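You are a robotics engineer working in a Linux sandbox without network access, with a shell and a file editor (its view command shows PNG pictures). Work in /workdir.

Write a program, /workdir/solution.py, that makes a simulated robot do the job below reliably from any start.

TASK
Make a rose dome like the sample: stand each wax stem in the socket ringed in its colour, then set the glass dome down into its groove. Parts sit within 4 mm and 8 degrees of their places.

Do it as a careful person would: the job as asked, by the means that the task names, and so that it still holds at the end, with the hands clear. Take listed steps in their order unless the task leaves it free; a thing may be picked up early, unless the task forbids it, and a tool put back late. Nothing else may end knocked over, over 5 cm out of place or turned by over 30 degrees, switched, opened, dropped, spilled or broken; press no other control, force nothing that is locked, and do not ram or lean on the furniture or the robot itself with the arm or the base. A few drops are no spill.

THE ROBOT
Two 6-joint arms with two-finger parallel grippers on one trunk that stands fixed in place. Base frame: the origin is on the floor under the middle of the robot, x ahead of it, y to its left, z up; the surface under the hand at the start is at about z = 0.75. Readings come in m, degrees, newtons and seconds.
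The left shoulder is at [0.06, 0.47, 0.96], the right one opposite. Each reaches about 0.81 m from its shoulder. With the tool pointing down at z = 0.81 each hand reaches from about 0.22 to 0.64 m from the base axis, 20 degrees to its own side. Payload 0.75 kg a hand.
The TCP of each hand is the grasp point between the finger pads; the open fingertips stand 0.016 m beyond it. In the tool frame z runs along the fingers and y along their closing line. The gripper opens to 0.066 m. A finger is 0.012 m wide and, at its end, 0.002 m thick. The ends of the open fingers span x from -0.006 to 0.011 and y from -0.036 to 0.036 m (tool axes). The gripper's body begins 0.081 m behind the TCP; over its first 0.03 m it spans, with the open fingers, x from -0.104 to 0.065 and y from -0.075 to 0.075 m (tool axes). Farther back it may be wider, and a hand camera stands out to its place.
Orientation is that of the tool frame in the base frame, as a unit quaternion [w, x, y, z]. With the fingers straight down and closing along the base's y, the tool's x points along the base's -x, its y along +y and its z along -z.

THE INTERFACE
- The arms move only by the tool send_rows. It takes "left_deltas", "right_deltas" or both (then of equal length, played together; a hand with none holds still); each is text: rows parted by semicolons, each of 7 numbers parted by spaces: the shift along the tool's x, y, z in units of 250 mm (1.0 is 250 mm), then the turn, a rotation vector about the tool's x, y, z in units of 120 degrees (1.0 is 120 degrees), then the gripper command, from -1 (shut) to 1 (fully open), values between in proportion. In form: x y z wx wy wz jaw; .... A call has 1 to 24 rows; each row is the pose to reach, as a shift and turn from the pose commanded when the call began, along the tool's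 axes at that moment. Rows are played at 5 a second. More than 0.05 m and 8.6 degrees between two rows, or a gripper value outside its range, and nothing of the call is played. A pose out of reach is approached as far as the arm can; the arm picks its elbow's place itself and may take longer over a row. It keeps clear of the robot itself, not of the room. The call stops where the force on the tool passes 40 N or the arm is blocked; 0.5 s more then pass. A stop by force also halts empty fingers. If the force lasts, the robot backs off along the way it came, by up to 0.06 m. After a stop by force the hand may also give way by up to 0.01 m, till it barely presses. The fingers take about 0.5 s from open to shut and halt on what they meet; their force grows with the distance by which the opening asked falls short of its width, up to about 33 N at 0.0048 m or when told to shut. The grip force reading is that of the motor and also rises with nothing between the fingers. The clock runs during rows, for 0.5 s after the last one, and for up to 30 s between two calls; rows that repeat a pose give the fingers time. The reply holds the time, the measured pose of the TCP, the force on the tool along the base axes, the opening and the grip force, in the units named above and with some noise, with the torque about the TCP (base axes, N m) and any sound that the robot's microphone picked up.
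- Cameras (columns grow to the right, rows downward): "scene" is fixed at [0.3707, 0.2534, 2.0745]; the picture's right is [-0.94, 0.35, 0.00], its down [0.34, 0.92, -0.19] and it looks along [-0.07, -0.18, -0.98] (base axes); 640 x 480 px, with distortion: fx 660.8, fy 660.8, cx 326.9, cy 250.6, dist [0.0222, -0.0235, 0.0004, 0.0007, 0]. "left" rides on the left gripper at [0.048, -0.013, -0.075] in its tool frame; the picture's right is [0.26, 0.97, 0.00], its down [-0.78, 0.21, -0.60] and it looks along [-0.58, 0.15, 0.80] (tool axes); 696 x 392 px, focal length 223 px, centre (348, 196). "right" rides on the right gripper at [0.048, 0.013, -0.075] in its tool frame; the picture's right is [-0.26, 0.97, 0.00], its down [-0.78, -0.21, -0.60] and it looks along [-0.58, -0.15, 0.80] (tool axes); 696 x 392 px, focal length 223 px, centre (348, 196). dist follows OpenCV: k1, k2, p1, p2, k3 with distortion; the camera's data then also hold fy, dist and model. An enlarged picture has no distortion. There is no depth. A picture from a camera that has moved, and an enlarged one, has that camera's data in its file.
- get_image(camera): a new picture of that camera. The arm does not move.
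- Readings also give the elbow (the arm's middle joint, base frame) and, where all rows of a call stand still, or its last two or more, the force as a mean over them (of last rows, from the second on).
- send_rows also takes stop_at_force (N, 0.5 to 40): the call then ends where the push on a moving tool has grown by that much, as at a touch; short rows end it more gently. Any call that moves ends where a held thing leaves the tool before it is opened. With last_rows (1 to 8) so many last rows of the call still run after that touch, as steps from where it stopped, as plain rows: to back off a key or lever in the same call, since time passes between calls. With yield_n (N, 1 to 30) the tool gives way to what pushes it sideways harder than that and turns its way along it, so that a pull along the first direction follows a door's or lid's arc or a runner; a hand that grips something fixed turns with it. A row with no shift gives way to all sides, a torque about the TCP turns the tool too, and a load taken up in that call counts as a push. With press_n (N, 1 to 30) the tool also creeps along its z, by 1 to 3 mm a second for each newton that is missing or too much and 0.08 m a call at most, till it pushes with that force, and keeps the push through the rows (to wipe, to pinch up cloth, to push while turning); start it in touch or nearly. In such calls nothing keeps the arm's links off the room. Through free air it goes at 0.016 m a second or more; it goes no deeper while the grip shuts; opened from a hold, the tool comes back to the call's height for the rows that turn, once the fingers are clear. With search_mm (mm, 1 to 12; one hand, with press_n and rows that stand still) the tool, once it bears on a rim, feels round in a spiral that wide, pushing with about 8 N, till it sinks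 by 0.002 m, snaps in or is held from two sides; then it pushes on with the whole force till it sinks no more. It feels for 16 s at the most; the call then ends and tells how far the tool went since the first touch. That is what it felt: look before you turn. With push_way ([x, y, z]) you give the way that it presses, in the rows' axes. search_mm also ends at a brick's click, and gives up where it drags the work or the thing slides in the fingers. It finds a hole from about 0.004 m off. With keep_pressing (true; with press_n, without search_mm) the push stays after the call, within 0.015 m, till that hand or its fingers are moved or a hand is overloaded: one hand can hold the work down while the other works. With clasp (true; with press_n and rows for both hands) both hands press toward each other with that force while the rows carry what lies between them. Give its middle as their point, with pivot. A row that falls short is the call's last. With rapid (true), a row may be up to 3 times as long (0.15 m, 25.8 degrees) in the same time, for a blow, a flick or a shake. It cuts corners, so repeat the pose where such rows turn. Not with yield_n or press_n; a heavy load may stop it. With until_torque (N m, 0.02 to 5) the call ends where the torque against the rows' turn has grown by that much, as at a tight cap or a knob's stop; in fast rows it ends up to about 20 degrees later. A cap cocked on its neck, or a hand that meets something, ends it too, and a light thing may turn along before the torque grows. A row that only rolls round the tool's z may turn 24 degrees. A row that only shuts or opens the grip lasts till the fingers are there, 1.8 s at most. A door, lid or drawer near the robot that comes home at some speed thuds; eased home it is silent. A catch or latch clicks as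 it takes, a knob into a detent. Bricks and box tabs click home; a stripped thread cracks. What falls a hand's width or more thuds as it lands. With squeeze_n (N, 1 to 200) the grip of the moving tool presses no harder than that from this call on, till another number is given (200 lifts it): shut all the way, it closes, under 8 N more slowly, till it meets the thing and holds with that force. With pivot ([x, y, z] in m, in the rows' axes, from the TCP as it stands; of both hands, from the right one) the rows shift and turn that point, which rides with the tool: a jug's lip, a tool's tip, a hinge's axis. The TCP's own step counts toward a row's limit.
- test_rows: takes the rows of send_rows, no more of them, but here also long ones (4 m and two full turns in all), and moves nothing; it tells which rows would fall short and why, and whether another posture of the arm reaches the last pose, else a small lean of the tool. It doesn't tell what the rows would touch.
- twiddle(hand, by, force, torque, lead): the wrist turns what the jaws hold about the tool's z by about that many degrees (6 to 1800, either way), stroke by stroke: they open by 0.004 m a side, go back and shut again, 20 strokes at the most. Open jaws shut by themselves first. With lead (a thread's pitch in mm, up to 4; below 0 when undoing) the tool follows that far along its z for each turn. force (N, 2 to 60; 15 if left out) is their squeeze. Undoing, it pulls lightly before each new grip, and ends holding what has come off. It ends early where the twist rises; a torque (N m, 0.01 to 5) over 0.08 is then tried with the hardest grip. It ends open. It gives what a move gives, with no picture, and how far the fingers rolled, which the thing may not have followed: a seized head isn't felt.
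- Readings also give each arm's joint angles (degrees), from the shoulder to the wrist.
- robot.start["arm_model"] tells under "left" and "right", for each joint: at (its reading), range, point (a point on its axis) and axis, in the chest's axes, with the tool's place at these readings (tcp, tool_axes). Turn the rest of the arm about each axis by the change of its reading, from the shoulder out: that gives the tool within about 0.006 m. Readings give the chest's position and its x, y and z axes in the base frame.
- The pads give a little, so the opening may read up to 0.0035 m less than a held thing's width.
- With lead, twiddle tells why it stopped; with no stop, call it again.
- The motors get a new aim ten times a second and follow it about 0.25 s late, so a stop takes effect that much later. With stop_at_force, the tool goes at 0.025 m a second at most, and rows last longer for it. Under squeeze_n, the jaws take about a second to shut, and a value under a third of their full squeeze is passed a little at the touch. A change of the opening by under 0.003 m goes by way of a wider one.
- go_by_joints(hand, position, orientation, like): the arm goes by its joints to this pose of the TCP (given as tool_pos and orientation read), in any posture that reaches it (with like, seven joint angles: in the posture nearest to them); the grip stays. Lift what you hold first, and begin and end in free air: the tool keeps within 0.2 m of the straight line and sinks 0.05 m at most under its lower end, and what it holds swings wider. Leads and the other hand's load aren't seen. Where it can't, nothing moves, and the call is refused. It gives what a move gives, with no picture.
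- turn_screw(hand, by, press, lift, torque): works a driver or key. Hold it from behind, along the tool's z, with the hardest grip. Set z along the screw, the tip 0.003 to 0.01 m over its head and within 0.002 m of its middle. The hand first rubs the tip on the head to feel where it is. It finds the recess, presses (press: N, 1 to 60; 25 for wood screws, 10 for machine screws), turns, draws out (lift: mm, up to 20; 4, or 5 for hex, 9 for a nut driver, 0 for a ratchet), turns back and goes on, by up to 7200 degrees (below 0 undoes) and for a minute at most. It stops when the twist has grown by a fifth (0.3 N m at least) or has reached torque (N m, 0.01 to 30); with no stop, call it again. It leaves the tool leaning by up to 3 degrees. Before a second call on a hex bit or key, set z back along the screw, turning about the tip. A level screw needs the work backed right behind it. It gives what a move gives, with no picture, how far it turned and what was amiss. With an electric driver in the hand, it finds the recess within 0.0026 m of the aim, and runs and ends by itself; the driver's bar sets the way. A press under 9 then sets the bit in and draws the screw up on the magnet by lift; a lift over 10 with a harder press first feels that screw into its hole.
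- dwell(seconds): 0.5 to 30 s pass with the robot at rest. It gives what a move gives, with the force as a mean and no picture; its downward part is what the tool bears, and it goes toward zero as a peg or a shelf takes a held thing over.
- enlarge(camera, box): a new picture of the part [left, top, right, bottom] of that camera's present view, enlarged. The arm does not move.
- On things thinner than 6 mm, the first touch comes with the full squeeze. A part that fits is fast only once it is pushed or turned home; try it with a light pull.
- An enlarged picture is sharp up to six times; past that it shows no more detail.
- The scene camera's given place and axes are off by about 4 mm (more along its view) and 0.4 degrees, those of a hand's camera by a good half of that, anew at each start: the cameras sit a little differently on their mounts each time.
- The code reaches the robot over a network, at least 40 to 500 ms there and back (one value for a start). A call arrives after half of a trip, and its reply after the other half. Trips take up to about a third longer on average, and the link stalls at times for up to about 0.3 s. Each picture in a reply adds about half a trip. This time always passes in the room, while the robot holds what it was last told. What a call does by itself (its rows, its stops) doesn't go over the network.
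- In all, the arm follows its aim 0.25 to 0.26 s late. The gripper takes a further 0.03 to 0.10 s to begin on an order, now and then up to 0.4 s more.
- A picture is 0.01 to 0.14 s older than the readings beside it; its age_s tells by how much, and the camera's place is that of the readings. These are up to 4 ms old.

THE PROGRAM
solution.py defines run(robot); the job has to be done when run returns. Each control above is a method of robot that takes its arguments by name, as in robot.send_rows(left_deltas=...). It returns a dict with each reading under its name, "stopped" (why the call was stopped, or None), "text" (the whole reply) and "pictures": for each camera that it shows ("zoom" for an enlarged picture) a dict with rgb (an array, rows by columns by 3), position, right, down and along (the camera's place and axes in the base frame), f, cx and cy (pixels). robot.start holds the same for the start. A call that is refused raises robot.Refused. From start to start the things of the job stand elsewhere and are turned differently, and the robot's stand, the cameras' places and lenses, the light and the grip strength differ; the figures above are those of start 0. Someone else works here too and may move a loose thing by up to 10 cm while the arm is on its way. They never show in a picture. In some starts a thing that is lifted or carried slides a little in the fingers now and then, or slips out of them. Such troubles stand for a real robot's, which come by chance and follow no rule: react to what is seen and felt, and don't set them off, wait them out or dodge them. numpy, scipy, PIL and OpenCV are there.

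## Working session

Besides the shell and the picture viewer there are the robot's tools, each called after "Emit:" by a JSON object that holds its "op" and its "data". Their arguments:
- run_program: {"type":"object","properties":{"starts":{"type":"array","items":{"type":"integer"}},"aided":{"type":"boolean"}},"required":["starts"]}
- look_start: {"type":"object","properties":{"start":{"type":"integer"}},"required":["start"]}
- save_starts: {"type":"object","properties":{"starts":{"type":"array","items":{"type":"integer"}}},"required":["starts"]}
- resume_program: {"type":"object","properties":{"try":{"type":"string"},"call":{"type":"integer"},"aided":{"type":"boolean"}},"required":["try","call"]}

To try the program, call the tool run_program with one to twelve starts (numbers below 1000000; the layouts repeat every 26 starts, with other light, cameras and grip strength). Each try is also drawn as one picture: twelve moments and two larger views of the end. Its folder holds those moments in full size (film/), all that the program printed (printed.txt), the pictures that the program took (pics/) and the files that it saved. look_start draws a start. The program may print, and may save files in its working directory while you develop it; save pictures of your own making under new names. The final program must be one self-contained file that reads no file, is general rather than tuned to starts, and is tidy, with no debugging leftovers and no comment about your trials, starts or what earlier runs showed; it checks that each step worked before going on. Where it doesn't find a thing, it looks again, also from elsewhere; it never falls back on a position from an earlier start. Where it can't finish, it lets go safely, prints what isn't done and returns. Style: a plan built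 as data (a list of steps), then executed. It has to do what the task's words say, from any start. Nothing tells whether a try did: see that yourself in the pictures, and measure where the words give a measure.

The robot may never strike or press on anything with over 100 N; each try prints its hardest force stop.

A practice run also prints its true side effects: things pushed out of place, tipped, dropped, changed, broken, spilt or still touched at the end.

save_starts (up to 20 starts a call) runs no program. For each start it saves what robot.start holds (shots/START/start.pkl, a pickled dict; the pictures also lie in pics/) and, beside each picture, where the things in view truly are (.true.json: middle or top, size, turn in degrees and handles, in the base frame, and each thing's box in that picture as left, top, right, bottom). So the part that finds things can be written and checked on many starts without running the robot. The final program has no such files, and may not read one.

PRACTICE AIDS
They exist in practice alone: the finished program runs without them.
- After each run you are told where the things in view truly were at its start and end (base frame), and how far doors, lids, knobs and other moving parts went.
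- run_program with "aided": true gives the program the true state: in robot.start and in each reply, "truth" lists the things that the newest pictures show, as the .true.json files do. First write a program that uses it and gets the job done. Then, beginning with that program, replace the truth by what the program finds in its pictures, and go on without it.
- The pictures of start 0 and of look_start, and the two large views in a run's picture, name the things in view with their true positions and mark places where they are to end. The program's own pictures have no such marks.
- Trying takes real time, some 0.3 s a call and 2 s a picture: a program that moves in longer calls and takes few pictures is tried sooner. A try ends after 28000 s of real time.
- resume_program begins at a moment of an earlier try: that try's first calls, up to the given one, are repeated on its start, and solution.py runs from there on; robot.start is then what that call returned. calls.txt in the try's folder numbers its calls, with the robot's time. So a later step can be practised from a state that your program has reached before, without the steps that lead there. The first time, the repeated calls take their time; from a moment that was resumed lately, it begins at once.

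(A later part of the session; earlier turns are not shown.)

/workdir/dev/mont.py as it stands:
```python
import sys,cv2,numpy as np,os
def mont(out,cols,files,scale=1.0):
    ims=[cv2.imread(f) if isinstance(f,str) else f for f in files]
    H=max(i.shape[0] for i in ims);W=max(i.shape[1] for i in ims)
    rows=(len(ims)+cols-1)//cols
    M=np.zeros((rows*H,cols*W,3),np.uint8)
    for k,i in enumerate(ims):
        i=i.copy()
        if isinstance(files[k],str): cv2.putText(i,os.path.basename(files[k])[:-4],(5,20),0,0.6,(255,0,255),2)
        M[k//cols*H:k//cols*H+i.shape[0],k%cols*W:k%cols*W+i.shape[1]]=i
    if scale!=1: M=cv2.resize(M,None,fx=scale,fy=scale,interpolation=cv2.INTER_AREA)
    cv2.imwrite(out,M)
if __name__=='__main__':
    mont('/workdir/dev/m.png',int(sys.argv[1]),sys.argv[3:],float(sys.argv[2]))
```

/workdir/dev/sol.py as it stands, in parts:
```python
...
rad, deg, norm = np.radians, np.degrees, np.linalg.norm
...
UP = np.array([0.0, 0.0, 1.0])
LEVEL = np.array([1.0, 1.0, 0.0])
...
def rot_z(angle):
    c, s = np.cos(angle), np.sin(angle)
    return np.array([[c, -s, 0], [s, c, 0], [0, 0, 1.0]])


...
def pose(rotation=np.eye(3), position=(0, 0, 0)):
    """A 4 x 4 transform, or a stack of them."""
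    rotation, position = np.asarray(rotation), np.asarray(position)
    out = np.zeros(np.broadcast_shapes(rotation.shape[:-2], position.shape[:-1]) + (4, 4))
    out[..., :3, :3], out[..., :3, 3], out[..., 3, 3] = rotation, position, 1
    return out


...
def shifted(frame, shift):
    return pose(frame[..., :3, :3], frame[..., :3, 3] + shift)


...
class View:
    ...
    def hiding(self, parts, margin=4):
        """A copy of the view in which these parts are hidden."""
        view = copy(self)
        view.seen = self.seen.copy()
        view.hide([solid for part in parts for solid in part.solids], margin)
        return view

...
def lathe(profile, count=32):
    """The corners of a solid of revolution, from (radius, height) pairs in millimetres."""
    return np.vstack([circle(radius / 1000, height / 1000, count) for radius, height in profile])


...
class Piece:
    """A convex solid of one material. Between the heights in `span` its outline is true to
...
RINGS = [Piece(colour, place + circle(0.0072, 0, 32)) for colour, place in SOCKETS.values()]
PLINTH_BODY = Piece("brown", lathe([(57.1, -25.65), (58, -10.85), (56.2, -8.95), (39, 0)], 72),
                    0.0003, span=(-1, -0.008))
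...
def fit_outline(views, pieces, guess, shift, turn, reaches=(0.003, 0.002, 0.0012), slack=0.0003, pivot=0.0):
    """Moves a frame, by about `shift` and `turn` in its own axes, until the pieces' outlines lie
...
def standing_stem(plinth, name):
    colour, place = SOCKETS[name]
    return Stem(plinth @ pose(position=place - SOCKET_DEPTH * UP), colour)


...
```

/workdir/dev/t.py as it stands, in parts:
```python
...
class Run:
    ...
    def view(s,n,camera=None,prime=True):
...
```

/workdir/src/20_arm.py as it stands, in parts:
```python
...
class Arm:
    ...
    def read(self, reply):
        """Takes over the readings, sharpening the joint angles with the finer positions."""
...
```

View /workdir/dev/m.png

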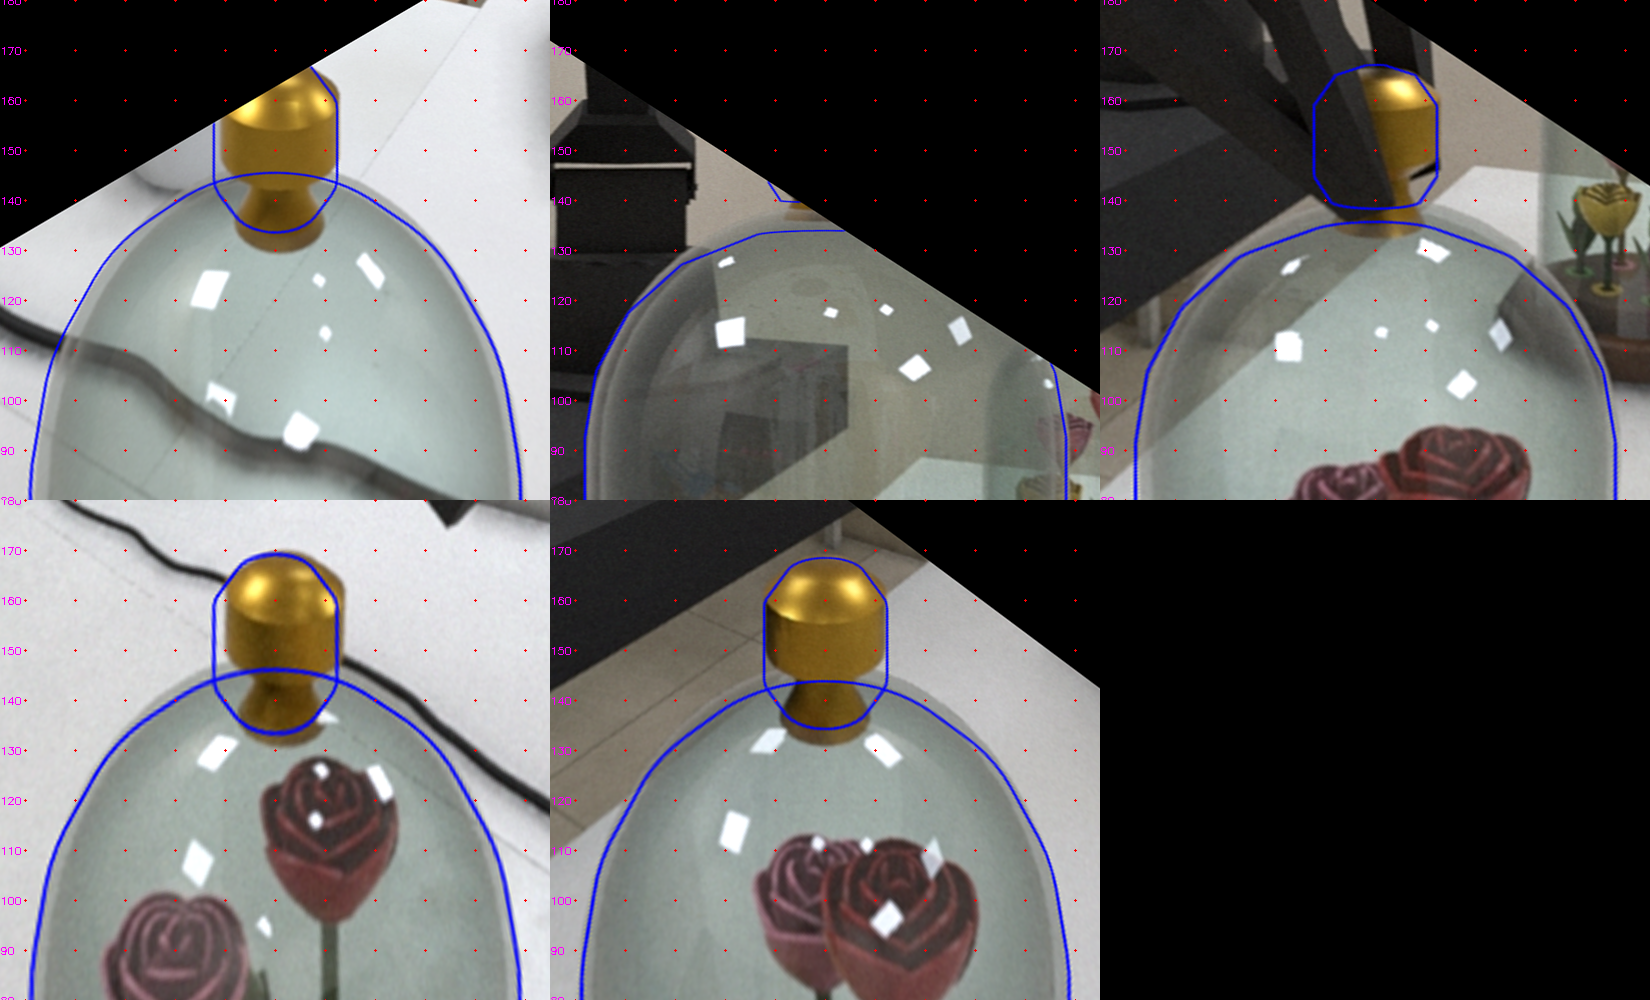

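```bash
cd /workdir && cat > dev/a5.py <<'E'
exec(open('/workdir/dev/t.py').read())
np.set_printoptions(precision=2)
R=Run('017_start13')
F=[e for e in R.fits if e[2][-1]['material']=='gold' and e[1][0][0] in (742,833,920)]
V=[[R.view(n,c) for n,c in e[1]] for e in F]
def model(r,c,kr,k0,k1,top):
    a=rad(np.arange(0,90,10.)); 
    return [Piece("shade", lathe([(r,0)]+list(zip(r*np.cos(a),c+r*np.sin(a))),64),0.00025,clarity=0.04),Piece("gold",lathe([(kr,k0),(kr,k1),(9,top-1.8),(1,top)]),0.00025,span=(k0/1000+.0005,1))]
def score(p,show=False):
    s=0
    for e,v in zip(F,V):
        f=fit_outline(v,model(*p),e[4],.003,.02*LEVEL,(.003,.002,.001),pivot=.155); s=s+f.support.mean(0)/3
        if show: print(1000*f.frame[:3,3],deg(f.frame[:2,2]),f.support.ravel())
    return s
p=[46.5,91,12,150,161,166]
for i,vals in (0,(45.5,46,46.5,47)),(1,(89,90,91,92,93)),(2,(11.5,12,12.5)),(4,(160,161,162,163)):
    r=[score(p[:i]+[x]+p[i+1:]) for x in vals]; print(i,vals,*r); p[i]=vals[np.argmax(np.sum(r,axis=1))]
score(p,True)
E
python3 dev/a5.py
cat > dev/a6.py <<'E'
exec(open('/workdir/dev/t.py').read())
np.set_printoptions(precision=1)
def newfit(view,guess):
    sh=np.array([.006,.006,.002])
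    f=fit_outline([view],[PLINTH_BODY],guess,sh,0,(.01,.005,.003),0).frame
    return fit_outline([view],RINGS+[PLINTH_BODY],f,.002,.06*UP,(.003,.0015,.001),0)
rng=np.random.default_rng(0); bad=0; tot=0
for run in sys.argv[1:]:
    R=Run(run); last={}; first=min(e[1] for e in R.notes if e[0]=='check')
    for e in R.fits:
        if len(e[2])==7 and R.views[e[1][0][0]][2]!='scene' and e[1][0][0]>first: last[e[1][0][0]]=e
    checks=[e for e in R.notes if e[0]=='check']
    for n,e in last.items():
        b=[c for c in checks if c[1]<=n][-1][2]['bench']; g=b['plinth']; v=R.view(n); out=[]
        for k in range(3):
            gg=shifted(g,rng.normal(size=3)*[.003,.003,.001]*(k>0))@pose(rot_z(rad(1.5)*rng.normal()*(k>0)))
            out.append(newfit(v.hiding([standing_stem(gg,x) for x in b['planted']]),gg))
        P=np.array([1000*(f.frame-e[4])[:3,3] for f in out]); tot+=1
        if abs(P).max()>1.2 or min(f.support[0,-1] for f in out)<.5:
            bad+=1; print(run,n,v.name,'own' if v.opening<.03 else '',*P,np.array([f.support[0,-1] for f in out]),'old',e[5][0])
print(bad,tot)
E
(python3 dev/a6.py 017_start13 > /tmp/o1 &  python3 dev/a6.py 017_start14 017_start6 > /tmp/o2; wait; cat /tmp/o1 /tmp/o2)
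```

```text
0 (45.5, 46, 46.5, 47) [0.68 0.38] [0.69 0.46] [0.63 0.49] [0.71 0.25]
1 (89, 90, 91, 92, 93) [0.67 0.28] [0.67 0.35] [0.69 0.46] [0.68 0.35] [0.64 0.37]
2 (11.5, 12, 12.5) [0.68 0.5 ] [0.69 0.46] [0.69 0.44]
4 (160, 161, 162, 163) [0.69 0.44] [0.68 0.5 ] [0.67 0.51] [0.67 0.39]
[ 510.19 -236.41  752.19] [-0.15  0.37] [0.73 0.2  0.85 0.41]
[402.27 -22.57 760.01] [-1.17 -1.04] [0.64 0.76 0.5  0.53]
[397.   -27.33 760.19] [1.08 0.57] [0.7  0.69 0.64 0.49]
017_start13 168 left  [ 2.1 -1.5 -0.3] [ 2.1 -1.5 -0.3] [ 2.1 -1.5 -0.3] [0.5 0.5 0.5] old [0.  0.  1.  0.9 1.  1.  0.3]
017_start13 263 right own [ 0.4  0.1 -0.1] [ 0. -0.  0.] [ 0.3  0.1 -0.1] [0.4 0.4 0.3] old [0.  0.8 1.  1.  1.  1.  0.3]
017_start13 281 right  [ 0.  0. -0.] [ 0.  0. -0.] [ 0.  0. -0.] [0.4 0.4 0.4] old [0.  0.8 0.6 1.  1.  0.9 0.4]
017_start13 371 left own [-0.  0.  0.] [ 0. -0. -0.] [-0.  0.  0.] [0.4 0.4 0.4] old [0.  0.  0.9 0.9 0.8 0.9 0.4]
017_start13 388 left  [-0.4  0.4  0.2] [-0.1  0.1  0. ] [-0.   0.1  0.1] [0.4 0.4 0.4] old [0.  0.  0.5 0.4 0.8 0.4 0.4]
017_start13 498 right  [ 0.  0. -0.] [0. 0. 0.] [ 0.1  0.1 -0.1] [0.5 0.5 0.5] old [0.3 0.9 0.6 0.9 0.8 1.  0.5]
017_start13 687 left  [-1.3  2.7  0.4] [-1.2  3.1  0.5] [-1.3  2.7  0.5] [0.4 0.4 0.4] old [0.  0.4 0.4 1.  0.4 1.  0.5]
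017_start13 769 right own [ 0.  -0.  -0.2] [ 0.  -0.  -0.3] [ 0.1  0.  -0.3] [0.4 0.4 0.4] old [0.  0.  0.  0.  0.  0.  0.4]
017_start13 781 right own [-0.  -0.1 -0.3] [-0.  -0.1 -0.3] [-0.  -0.1 -0.2] [0.4 0.4 0.4] old [0.  0.  0.  0.  0.  0.  0.4]
017_start13 793 right own [-0.1 -0.4 -1.9] [-0.8 -1.3 -4.2] [ 0.1 -0.1 -1.3] [0.3 0.3 0.3] old [0.  0.  0.  0.  0.  0.  0.4]
017_start13 803 right own [ -9.5  14.  -34.2] [ -8.   12.2 -28.5] [ -5.5   9.3 -25.4] [0.2 0.1 0.1] old [0. 0. 0. 0. 0. 0. 0.]
017_start13 859 right own [ 0.  -0.  -0.1] [0.  0.1 0.1] [ 0.  -0.  -0.1] [0.4 0.4 0.4] old [0.  0.  0.  0.  0.  0.  0.4]
017_start13 870 right own [ 0.  -0.  -0.1] [ 0.  -0.  -0.1] [ 0.  -0.  -0.1] [0.4 0.4 0.3] old [0.  0.  0.  0.  0.  0.  0.4]
017_start13 880 right own [-0.  -0.2 -0.9] [-0.2 -0.7 -2.1] [-0.1 -0.5 -1.5] [0.5 0.5 0.5] old [0.  0.  0.  0.  0.  0.  0.5]
017_start13 890 right own [1.8 2.2 5.7] [1.5 2.5 4.7] [ 0.5 -1.1  1.6] [0.2 0.2 0.2] old [0.  0.  0.  0.  0.  0.  0.3]
017_start13 949 right own [ 0.   0.1 -0.4] [-0.   0.  -0.1] [-0.  -0.   0.1] [0.4 0.5 0.4] old [0.  0.  0.  0.  0.  0.  0.4]
017_start13 962 right own [ 0.   0.1 -0.4] [ 0.   0.  -0.1] [ 0.   0.1 -0.5] [0.5 0.5 0.5] old [0.  0.  0.  0.  0.  0.  0.5]
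017_start13 975 right own [ 0.1  0.6 -3.1] [ 0.1  0.6 -3.2] [ 0.2  0.2 -1.1] [0.5 0.5 0.4] old [0.  0.  0.  0.  0.  0.  0.5]
017_start13 987 right own [-6.4  7.  -1.7] [  6.4 -15.8  -4.7] [  6.6 -16.   -3.8] [0.1 0.2 0.1] old [0.  0.  0.  0.  0.  0.  0.1]
19 67
017_start14 147 left own [-0.  0.  0.] [ 0.  0. -0.] [ 6.3 -9.  -3.9] [0.8 0.8 0.3] old [0.  0.  1.  0.9 1.  1.  0.8]
017_start14 163 left  [ 0.3 -0.2 -0.1] [ 0.3 -0.2 -0.1] [ 0.3 -0.2 -0.1] [0.4 0.4 0.4] old [0.  0.1 1.  1.  1.  1.  0.4]
017_start14 217 left own [ 0. -0. -0.] [ 0. -0. -0.] [ 0.1  0.  -0. ] [0.5 0.5 0.5] old [0.  0.  1.  1.  1.  0.9 0.5]
017_start14 277 left own [11.8 -3.6 -9.3] [11.1 -3.6 -9.1] [ 15.7  -3.1 -11.2] [0.6 0.5 0.7] old [0.6 0.  0.  1.  0.  1.  0.6]
017_start14 287 left own [ 1.3  0.  -0.6] [ 1.4 -0.  -0.6] [ 2.   0.3 -1.1] [0.8 0.8 0.8] old [0.  0.  0.  1.  0.  0.  0.8]
017_start14 356 left own [-10.9   0.7  -4.6] [-10.5   0.6  -4.4] [-11.4   1.2  -4.6] [0.2 0.2 0.3] old [0.  0.3 1.  1.  1.  1.  0.8]
017_start14 373 left  [ 0. -0. -0.] [-0.  0.  0.] [-0.1  0.1  0.1] [0.4 0.4 0.4] old [0.  0.1 0.9 0.8 1.  0.8 0.5]
017_start14 419 left own [ 1.9 -1.1 -0.3] [ 1.9 -1.1 -0.3] [-0.  0.  0.] [0.5 0.5 0.4] old [0.  0.3 1.  1.  1.  0.6 0.4]
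017_start14 429 left own [0. 0. 0.] [0. 0. 0.] [-0.  0.  0.] [0.3 0.3 0.3] old [0.  0.  0.9 0.9 1.  0.  0.3]
017_start6 170 left  [ 0. -0. -0.] [-0.   0.1  0. ] [ 0. -0. -0.] [0.4 0.4 0.4] old [0.  0.2 1.  1.  1.  1.  0.4]
017_start6 215 left own [-0. -0. -0.] [-0.1 -0.2 -0. ] [-0.  -0.1 -0. ] [0.3 0.4 0.3] old [0.9 1.  1.  1.  1.  1.  0.3]
017_start6 225 left own [-0.  -0.1 -0. ] [-0. -0.  0.] [-0. -0. -0.] [0.5 0.5 0.5] old [0.  0.5 1.  1.  1.  0.8 0.5]
017_start6 241 left  [-0.4  0.6  0.1] [-0.6  0.5  0. ] [-0.3  0.6  0.1] [0.4 0.4 0.4] old [0.  0.1 0.8 0.9 0.8 0.8 0.3]
017_start6 430 left own [-4.2  3.1  0.9] [-4.2  3.1  0.9] [-4.2  3.1  0.9] [0.3 0.3 0.3] old [0.  0.1 0.8 1.  0.5 1.  0.6]
017_start6 509 left own [-0.   0.1  0.1] [-1.7  1.3  0. ] [0.  0.1 0. ] [0.4 0.3 0.5] old [0.  0.  0.8 1.  1.  0.8 0.4]
017_start6 526 left  [10.5 -6.7 -5. ] [12.1 -7.5 -5.7] [ 8.2 -5.2 -3.9] [0.6 0.6 0.6] old [0.  0.1 0.6 0.3 1.  0.1 0.5]
017_start6 659 left own [-0.  0.  0.] [-0.   0.1  0. ] [ 0. -0.  0.] [0.5 0.5 0.5] old [0.  0.2 0.6 0.9 1.  1.  0.5]
017_start6 749 left own [ 0.1 -0.2 -0.1] [ 0.1 -0.3 -0.1] [ 0.2 -0.2 -0.1] [0.5 0.5 0.5] old [0.  0.5 0.5 0.9 1.  0.6 0.5]
18 90
```

```bash
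cd /workdir; ls; wc -l src/*.py; cat src/10_geometry.py src/20_arm.py
```

```text
dev
pics
runs
shots
solution.py
src
start0
  118 src/10_geometry.py
  298 src/20_arm.py
  232 src/30_view.py
  260 src/40_parts.py
   89 src/50_survey.py
  305 src/60_rig.py
  241 src/70_grips.py
  271 src/80_stems.py
   64 src/90_plan.py
 1878 total
"""Builds a rose dome: stands six wax stems in their sockets and sets the glass dome over them.

The arms are first calibrated on the plinth's coloured rings. Every part is then located
in several pictures before it is gripped, located again in the fingers, steered into
its place by sight and checked there. Units are metres and radians.
"""
import itertools
from contextlib import suppress
from copy import copy
from dataclasses import dataclass, replace
from functools import cache

import cv2
import numpy as np
from scipy.spatial.distance import cdist
from scipy.spatial.transform import Rotation

rad, deg, norm = np.radians, np.degrees, np.linalg.norm

TABLE = 0.75
UP = np.array([0.0, 0.0, 1.0])
LEVEL = np.array([1.0, 1.0, 0.0])


class Setback(Exception):
    """An action did not have the effect it should have had."""


# ---------------------------------------------------------------- geometry

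def unit(v):
    return v / np.maximum(norm(v, axis=-1, keepdims=True), 1e-12)


def angle_between(a, b):
    return np.arccos(np.clip(np.sum(unit(a) * unit(b), axis=-1), -1, 1))


def heading(angle):
    return np.stack([np.cos(angle), np.sin(angle), np.zeros_like(angle)], axis=-1)


def direction(bearing, rise):
    return heading(bearing) * np.cos(rise)[..., None] + UP * np.sin(rise)[..., None]


def rot_y(angle):
    c, s = np.cos(angle), np.sin(angle)
    return np.array([[c, 0, s], [0, 1.0, 0], [-s, 0, c]])


def rot_z(angle):
    c, s = np.cos(angle), np.sin(angle)
    return np.array([[c, -s, 0], [s, c, 0], [0, 0, 1.0]])


def rot(vector):
    return cv2.Rodrigues(np.array(vector, float))[0]


def rotvec(matrix):
    return Rotation.from_matrix(matrix).as_rotvec()


def swing(a, b):
    """The smallest rotation that takes direction a to direction b."""
    return rot(unit(np.cross(a, b)) * angle_between(a, b))


def axes_from(z, toward_x):
    """Rotations with the given z axes and their x axes as near to `toward_x` as can be."""
    y = unit(np.cross(z, toward_x))
    return np.stack([np.cross(y, z), y, np.broadcast_to(z, y.shape)], axis=-1)


def pose(rotation=np.eye(3), position=(0, 0, 0)):
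    """A 4 x 4 transform, or a stack of them."""
    rotation, position = np.asarray(rotation), np.asarray(position)
    out = np.zeros(np.broadcast_shapes(rotation.shape[:-2], position.shape[:-1]) + (4, 4))
    out[..., :3, :3], out[..., :3, 3], out[..., 3, 3] = rotation, position, 1
    return out


def inverse(frame):
    return np.linalg.inv(frame)


def apply(frame, points):
    """Points (n x 3) carried by a transform, or by each of a stack."""
    return points @ np.swapaxes(frame[..., :3, :3], -1, -2) + frame[..., None, :3, 3]


def shifted(frame, shift):
    return pose(frame[..., :3, :3], frame[..., :3, 3] + shift)


def turned_about(point, rotation):
    return pose(rotation, point - rotation @ point)


def blend(a, b, share):
    """The pose a share of the way from a to b."""
    turn = rot(rotvec(a[:3, :3].T @ b[:3, :3]) * share)
    return pose(a[:3, :3] @ turn, a[:3, 3] + (b[:3, 3] - a[:3, 3]) * share)


def circle(radius, height, count):
    return radius * heading(np.arange(count) * 2 * np.pi / count) + height * UP


def grid(*values):
    """Every combination of the values, one to a row."""
    return np.array(list(itertools.product(*values)), float)


def ramp(x, zero, one):
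    return np.clip((x - zero) / (one - zero), 0, 1)


# ---------------------------------------------------------------- arms

UPPER_ARM = np.array([0.05955, 0.0, 0.3])
FOREARM = 0.3
WRIST_TO_TCP = 0.1998
JOINT_LOW = rad([-175, -104, 2, -175, -105, -175])
JOINT_HIGH = rad([175, 70, 165, 175, 126, 175])
FULL_OPENING = 0.066
HAND_LENS = (222.8, 348.0, 196.0, (696, 392))

# Expected size of each error that calibration finds: joint zeros, camera shift and
# turn, base shift and turn.
ERROR_SIZE = np.array([rad(2.5)] * 6 + [0.003] * 3 + [rad(0.3)] * 3
                      + [0.012, 0.012, 0.003] + [rad(0.3), rad(0.3), rad(0.6)])


def finger_section(depth, opening, counts=(2, 2)):
    """Points over the cross-section of the finger at +y, some depth behind its end."""
    return grid(np.linspace(-0.0049 - min(0.4 * depth, 0.03), 0.005 + min(0.29 * depth, 0.021), counts[0]),
                opening / 2 + np.linspace(0.1 * depth - 0.0003, 0.0012 + min(0.47 * depth, 0.0265),
                                          counts[1]), [-depth])


def finger_solids(opening):
    corners = np.vstack([finger_section(depth, opening) for depth in (0, 0.056, 0.072)])
    return [corners, corners * [1, -1, 1]]


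def balls(points, radius):
    """Spheres, as rows of x, y, z and radius."""
    return np.concatenate([points, np.broadcast_to(radius, points.shape[:-1])[..., None]], axis=-1)


def hand_balls(opening):
    """Spheres that cover a hand, in its tip frame."""
    def box(*spans):
        return grid(*(np.linspace(low, high, (high - low) // 25 + 2) / 1000 for low, high in spans))

    finger = np.vstack([balls(finger_section(depth, opening, (3 + (depth > 0.02), 2)), 0.07 * depth)
                        for depth in (0, 0.005, 0.011, 0.018, 0.026, 0.036, 0.047, 0.06, 0.075)])
    body = np.vstack([box((-36, 22), (-71, 71), (-111, -91)), box((-115, -50), (-18, 18), (-149, -112)),
                      box((40, 56), (-21, 21), (-105, -89))])
    wrist = np.outer([-0.13, -0.16, -0.19, -0.215], UP)
    return np.vstack([finger, finger * [1, -1, 1, 1], balls(body, 0.011), balls(wrist, 0.045)])


class Arm:
    """One arm. Its `tip` frame has the tool's axes and lies midway between the fingers' ends.
    `held` is the part in the fingers, in that frame; `claimed` lists tip poses still to come."""

    def __init__(self, robot, name):
        self.robot, self.name = robot, name
        self.side = side = 1 if name == "right" else -1
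        start = robot.start
        self.shoulder = np.round(np.add(start["chest position"],
                                        start["arm_model"][name]["point"][1]), 3)
        axes = [[-0.2566 * side, 0.9665, 0], [-0.7752, -0.2058 * side, -0.5973],
                [-0.5773, -0.1532 * side, 0.802]]
        self.mount = pose(rot(rotvec(np.transpose(axes))), [0.0477, 0.0127 * side, -0.0747])
        self.tip_mount = pose(position=[0.0039, 0, 0.016])
        self.errors = np.zeros(len(ERROR_SIZE))
        self.jaw = start[name + "_opening"]
        self.held = None
        self.claimed = []
        self.read(start)
        self.command = self.links(self.q)[0]

    # Kinematics

    def links(self, q):
        """The nominal tool pose, and a point on and the direction of each joint's axis."""
        turret = rot_z(self.side * q[0])
        elbow = self.shoulder + turret @ rot_y(q[1]) @ UPPER_ARM
        forearm = turret @ rot_y(q[1] + q[2])
        wrist = elbow + FOREARM * forearm[:, 2]
        rolled = forearm @ rot_z(self.side * q[3])
        tool = rolled @ rot_y(q[4]) @ rot_z(self.side * q[5])
        points = np.array([self.shoulder, self.shoulder, elbow, wrist, wrist, wrist])
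        axes = np.array([self.side * UP, turret[:, 1], turret[:, 1], self.side * forearm[:, 2],
                         rolled[:, 1], self.side * tool[:, 2]])
        return pose(tool, wrist + WRIST_TO_TCP * tool[:, 2]), points, axes

    def gravity(self, q):
        """The torque that the weight of the arm and its load puts on each joint."""
        tool, points, axes = self.links(q)
        shoulder, elbow, wrist = points[1:4]
        mass = np.array([0, 0.8, 0.32, 0.41, 0.12, 0.6, self.held.mass if self.held else 0])
        centre = np.array([shoulder, 0.3 * shoulder + 0.7 * elbow, 0.65 * elbow + 0.35 * wrist,
                           0.16 * elbow + 0.84 * wrist, wrist + 0.045 * tool[:3, 2],
                           tool[:3] @ [-0.012, 0, -0.095, 1], tool[:3, 3]])
        carried = np.triu(np.ones((6, 7))) * mass
        lever = carried @ centre - carried.sum(1)[:, None] * points
        return 9.81 * (lever[:, 0] * axes[:, 1] - lever[:, 1] * axes[:, 0])

    def friction(self, q):
        """Middle and half width of the band, about its command, in which each joint can rest."""
        torque = self.gravity(q)
        sag = torque * [0, 0.158, 0.125, 0.8, 0.3, 0]
        band = np.array([0.09, 0.15, 0.27, 0.08, 0.13, 0.03]) + abs(torque) * [0, 0.083, 0, 0, 0, 0]
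        return rad(sag), rad(band)

    def base(self, errors):
        return shifted(turned_about(self.shoulder, rot(errors[15:18])), errors[12:15])

    def tool_at(self, q, errors):
        return self.base(errors) @ self.links(q + errors[:6])[0]

    def camera_mount(self, errors):
        return pose(rot(errors[9:12]) @ self.mount[:3, :3], self.mount[:3, 3] + errors[6:9])

    def tip_at(self, q):
        return self.tool_at(q, self.errors) @ self.tip_mount

    @property
    def tip(self):
        return self.tip_at(self.q)

    @property
    def carried(self):
        """The held part, in the base frame."""
        return replace(self.held, frame=self.tip @ self.held.frame)

    @property
    def holds_well(self):
        return abs(self.opening - self.held.gauge) < self.held.gauge / 4 + 0.0011

    @property
    def eye(self):
        """The camera's pose in the tip frame."""
        return inverse(self.tip_mount) @ self.camera_mount(self.errors)

    def postures(self, tips, errors=None):
        """For a stack of tip poses, the joint angles with the wrist bent either way
        (n x 2 x 6); NaN where out of reach."""
        errors = self.errors if errors is None else errors
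        tools = inverse(self.base(errors)) @ tips @ inverse(self.tip_mount)
        wrist = tools[:, :3, 3] - WRIST_TO_TCP * tools[:, :3, 2] - self.shoulder
        upper, crank = norm(UPPER_ARM), np.arctan2(UPPER_ARM[0], UPPER_ARM[2])
        span = norm(wrist, axis=1)
        span = np.where((span < upper + FOREARM - 1e-4) & (span > 0.15), span, np.nan)
        bearing = np.arctan2(wrist[:, 1], wrist[:, 0])
        dip = np.arctan2(norm(wrist[:, :2], axis=1), wrist[:, 2])
        lift = dip - np.arccos((upper**2 + span**2 - FOREARM**2) / (2 * upper * span)) - crank
        pitch = dip + np.arccos((FOREARM**2 + span**2 - upper**2) / (2 * FOREARM * span))
        along = heading(bearing) * np.sin(pitch)[:, None] + UP * np.cos(pitch)[:, None]
        across = heading(bearing + np.pi / 2)
        m = np.stack([np.cross(across, along), across, along], axis=1) @ tools[:, :3, :3]
        q = np.stack([np.stack([self.side * bearing, lift, pitch - lift,
                                self.side * np.arctan2(way * m[:, 1, 2], way * m[:, 0, 2]),
                                way * np.arccos(np.clip(m[:, 2, 2], -1, 1)),
                                self.side * np.arctan2(way * m[:, 2, 1], -way * m[:, 2, 0])], axis=1)
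                      for way in (1, -1)], axis=1) - errors[:6]
        inside = np.all((q > JOINT_LOW + rad(3)) & (q < JOINT_HIGH - rad(3)), axis=2)
        return np.where(inside[..., None], q, np.nan)

    def joints_for(self, tip, near, errors=None):
        """The joint readings nearest to `near` that give this tip pose."""
        options = [q for q in self.postures(tip[None], errors)[0] if np.isfinite(q[0])]
        if not options:
            raise Setback(f"the {self.name} arm cannot reach a pose")
        return min(options, key=lambda q: norm(q - near))

    def body(self, tips, opening=None):
        """For a stack of tip poses, spheres that cover the arm and the hand: as it is, with
        its load, or else empty and opened so far."""
        hand = hand_balls(self.opening if opening is None else opening)
        if self.held and opening is None:
            hand = np.vstack([hand, self.held.balls])
        wrist = tips[:, :3, 3] - (WRIST_TO_TCP + self.tip_mount[2, 3]) * tips[:, :3, 2]
        span = wrist - self.shoulder
        bend = np.sqrt(np.maximum(FOREARM**2 - np.sum(span**2, axis=1, keepdims=True) / 4, 0))
        elbow = self.shoulder + span / 2 + bend * unit(np.cross(np.cross(span, UP), span))
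        limbs = np.concatenate([np.linspace(wrist, elbow, 8, axis=1)[:, 1:],
                                np.linspace(elbow, self.shoulder, 6, axis=1)[:, 1:4]], axis=1)
        return np.concatenate([balls(apply(tips, hand[:, :3]), hand[:, 3]), balls(limbs, 0.058)], axis=1)

    def calibrate(self, sightings, plinth):
        """Fits the arm's errors to (joint readings, plinth pose as the camera saw it) pairs, and
        tells by how much each sighting is then missed."""
        def misses(x):
            errors, rows = x * ERROR_SIZE, []
            for q, seen in sightings:
                expected = inverse(self.tool_at(q, errors) @ self.camera_mount(errors)) @ plinth
                turn = cv2.Rodrigues(expected[:3, :3] @ seen[:3, :3].T)[0].ravel()
                rows += [(expected - seen)[:3, 3] / [0.00025, 0.00025, 0.0004], turn / rad([0.15, 0.15, 0.07])]
            return np.concatenate(rows)

        x, _, gaps = solve(misses, len(ERROR_SIZE), rounds=10)
        self.errors = x * ERROR_SIZE
        return 0.00025 * norm(gaps.reshape(-1, 6)[:, :3], axis=1)

    # Motion

    def read(self, reply):
        """Takes over the readings, sharpening the joint angles with the finer positions."""
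        q = rad(np.delete(reply[self.name + "_joint angles"], 2))
        tool, points, axes = self.links(q)
        at_tool = np.cross(axes, tool[:3, 3] - points).T
        at_elbow = np.cross(axes, points[2] - points).T * [1, 1, 0, 0, 0, 0]
        slopes = np.vstack([at_tool / 1e-4, at_elbow / 2.5e-4, np.eye(6) / rad(0.04)])
        gaps = np.concatenate([(reply[self.name + "_tool_pos"] - tool[:3, 3]) / 1e-4,
                               (reply[self.name + "_elbow"] - points[2]) / 2.5e-4, np.zeros(6)])
        self.q = q + np.linalg.lstsq(slopes, gaps, rcond=None)[0]
        self.opening = reply[self.name + "_opening"]

    def play(self, commands, jaws=None):
        """Sends commanded tool poses as rows."""
        jaws = [self.jaw] * len(commands) if jaws is None else jaws
        for first in range(0, len(commands), 24):
            origin, rows = inverse(self.command), []
            for self.command, self.jaw in zip(commands[first:first + 24], jaws[first:]):
                step = origin @ self.command
                row = [*step[:3, 3] / 0.25, *rotvec(step[:3, :3]) / rad(120),
                       np.clip(2 * self.jaw / FULL_OPENING - 1, -1, 1)]
                rows.append(" ".join(f"{x:.6f}" for x in row))
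            try:
                reply = self.robot.send_rows(**{self.name + "_deltas": "; ".join(rows)})
            except self.robot.Refused as refusal:
                self.command = inverse(origin)
                raise Setback(f"the {self.name} arm would not move: {refusal}") from None
            self.take_reply(reply)

    def take_reply(self, reply):
        self.read(reply)
        if reply["stopped"]:
            self.command = self.links(self.q - self.friction(self.q)[0])[0]
            raise Setback(f"the {self.name} arm was {reply['stopped']}")

    def swing_to(self, q):
        """A long move through free air, by the joints, in legs that bow little."""
        start, middle, end = (self.links(stop)[0][:3, 3] for stop in np.linspace(self.q, q, 3))
        if middle[2] > min(start[2], end[2]) - 0.02 and norm(middle - (start + end) / 2) < 0.08:
            sag, band = self.friction(q)
            with suppress(self.robot.Refused):
                return self.go_by_joints(q - sag + band * np.sign(q - self.q))
        if np.max(abs(q - self.q)) < rad(20):
            return self.follow(np.linspace(self.q, q, 7)[1:])
        self.swing_to((self.q + q) / 2)
        return self.swing_to(q)

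    def go_by_joints(self, aim):
        command = self.links(aim)[0]
        x, y, z, w = Rotation.from_matrix(command[:3, :3]).as_quat().tolist()
        reply = self.robot.go_by_joints(hand=self.name, position=command[:3, 3].tolist(),
                                        orientation=[w, x, y, z], like=np.insert(deg(aim), 2, 0).tolist())
        self.command = command
        self.take_reply(reply)

    def rest(self):
        self.read(self.robot.dwell(seconds=0.5))

    def follow(self, path):
        """Runs through joint angles, leading each moving joint by its friction."""
        commands, last, before = [], self.command, self.q
        travel = np.sum(np.abs(np.diff([self.q, *path], axis=0)), axis=0)
        for q in path:
            sag, band = self.friction(q)
            lead = np.sign(q - before) * ramp(travel, rad(0.01), rad(0.03))
            command = self.links(q - sag + lead * band)[0]
            step = inverse(last) @ command
            parts = int(max(norm(step[:3, 3]) / 0.045, norm(rotvec(step[:3, :3])) / rad(8))) + 1
            commands += [blend(last, command, (k + 1) / parts) for k in range(parts)]
            last, before = command, q
        self.play(commands)

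    def glide(self, target, speed=0.06):
        """Moves the tip along a straight line, easing in and out."""
        origin = self.tip
        way = max(norm(target[:3, 3] - origin[:3, 3]),
                  0.1 * norm(rotvec(origin[:3, :3].T @ target[:3, :3])))
        count = int(np.ceil(5 * way / speed)) + 2
        path = [self.q]
        for share in np.sin(np.linspace(0, np.pi / 2, count + 1)[1:]) ** 1.5:
            path.append(self.joints_for(blend(origin, target, share), path[-1]))
            if np.max(abs(path[-1] - path[-2])) > rad(40):
                raise Setback(f"the {self.name} wrist would have to flip")
        self.follow(path[1:])

    def settle(self, target, tolerance, rounds=3):
        """Takes up what friction has left of a move."""
        for _ in range(rounds):
            if norm((self.tip - target)[:3, 3] * [1, 1, 0.6]) < tolerance:
                return
            sag, band = self.friction(self.q)
            aim = self.joints_for(self.command @ self.tip_mount, self.q, 0 * self.errors)
            gap = 0.8 * (self.joints_for(target, self.q) - self.q)
            slack = np.maximum(0.8 * band - np.sign(gap) * (aim + sag - self.q), 0)
            command = self.links(aim + gap + np.sign(gap) * slack * ramp(abs(gap), rad(0.01), rad(0.05)))[0]
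            self.play([blend(self.command, command, 0.7), command, command])

    def relax(self):
        """Stops pressing on whatever the hand or its load touches."""
        self.play([self.links(self.q - self.friction(self.q)[0])[0]] * 2)

    def set_jaw(self, width, rows=1):
        self.play([self.command] * rows, np.linspace(self.jaw, width, rows + 1)[1:])
```

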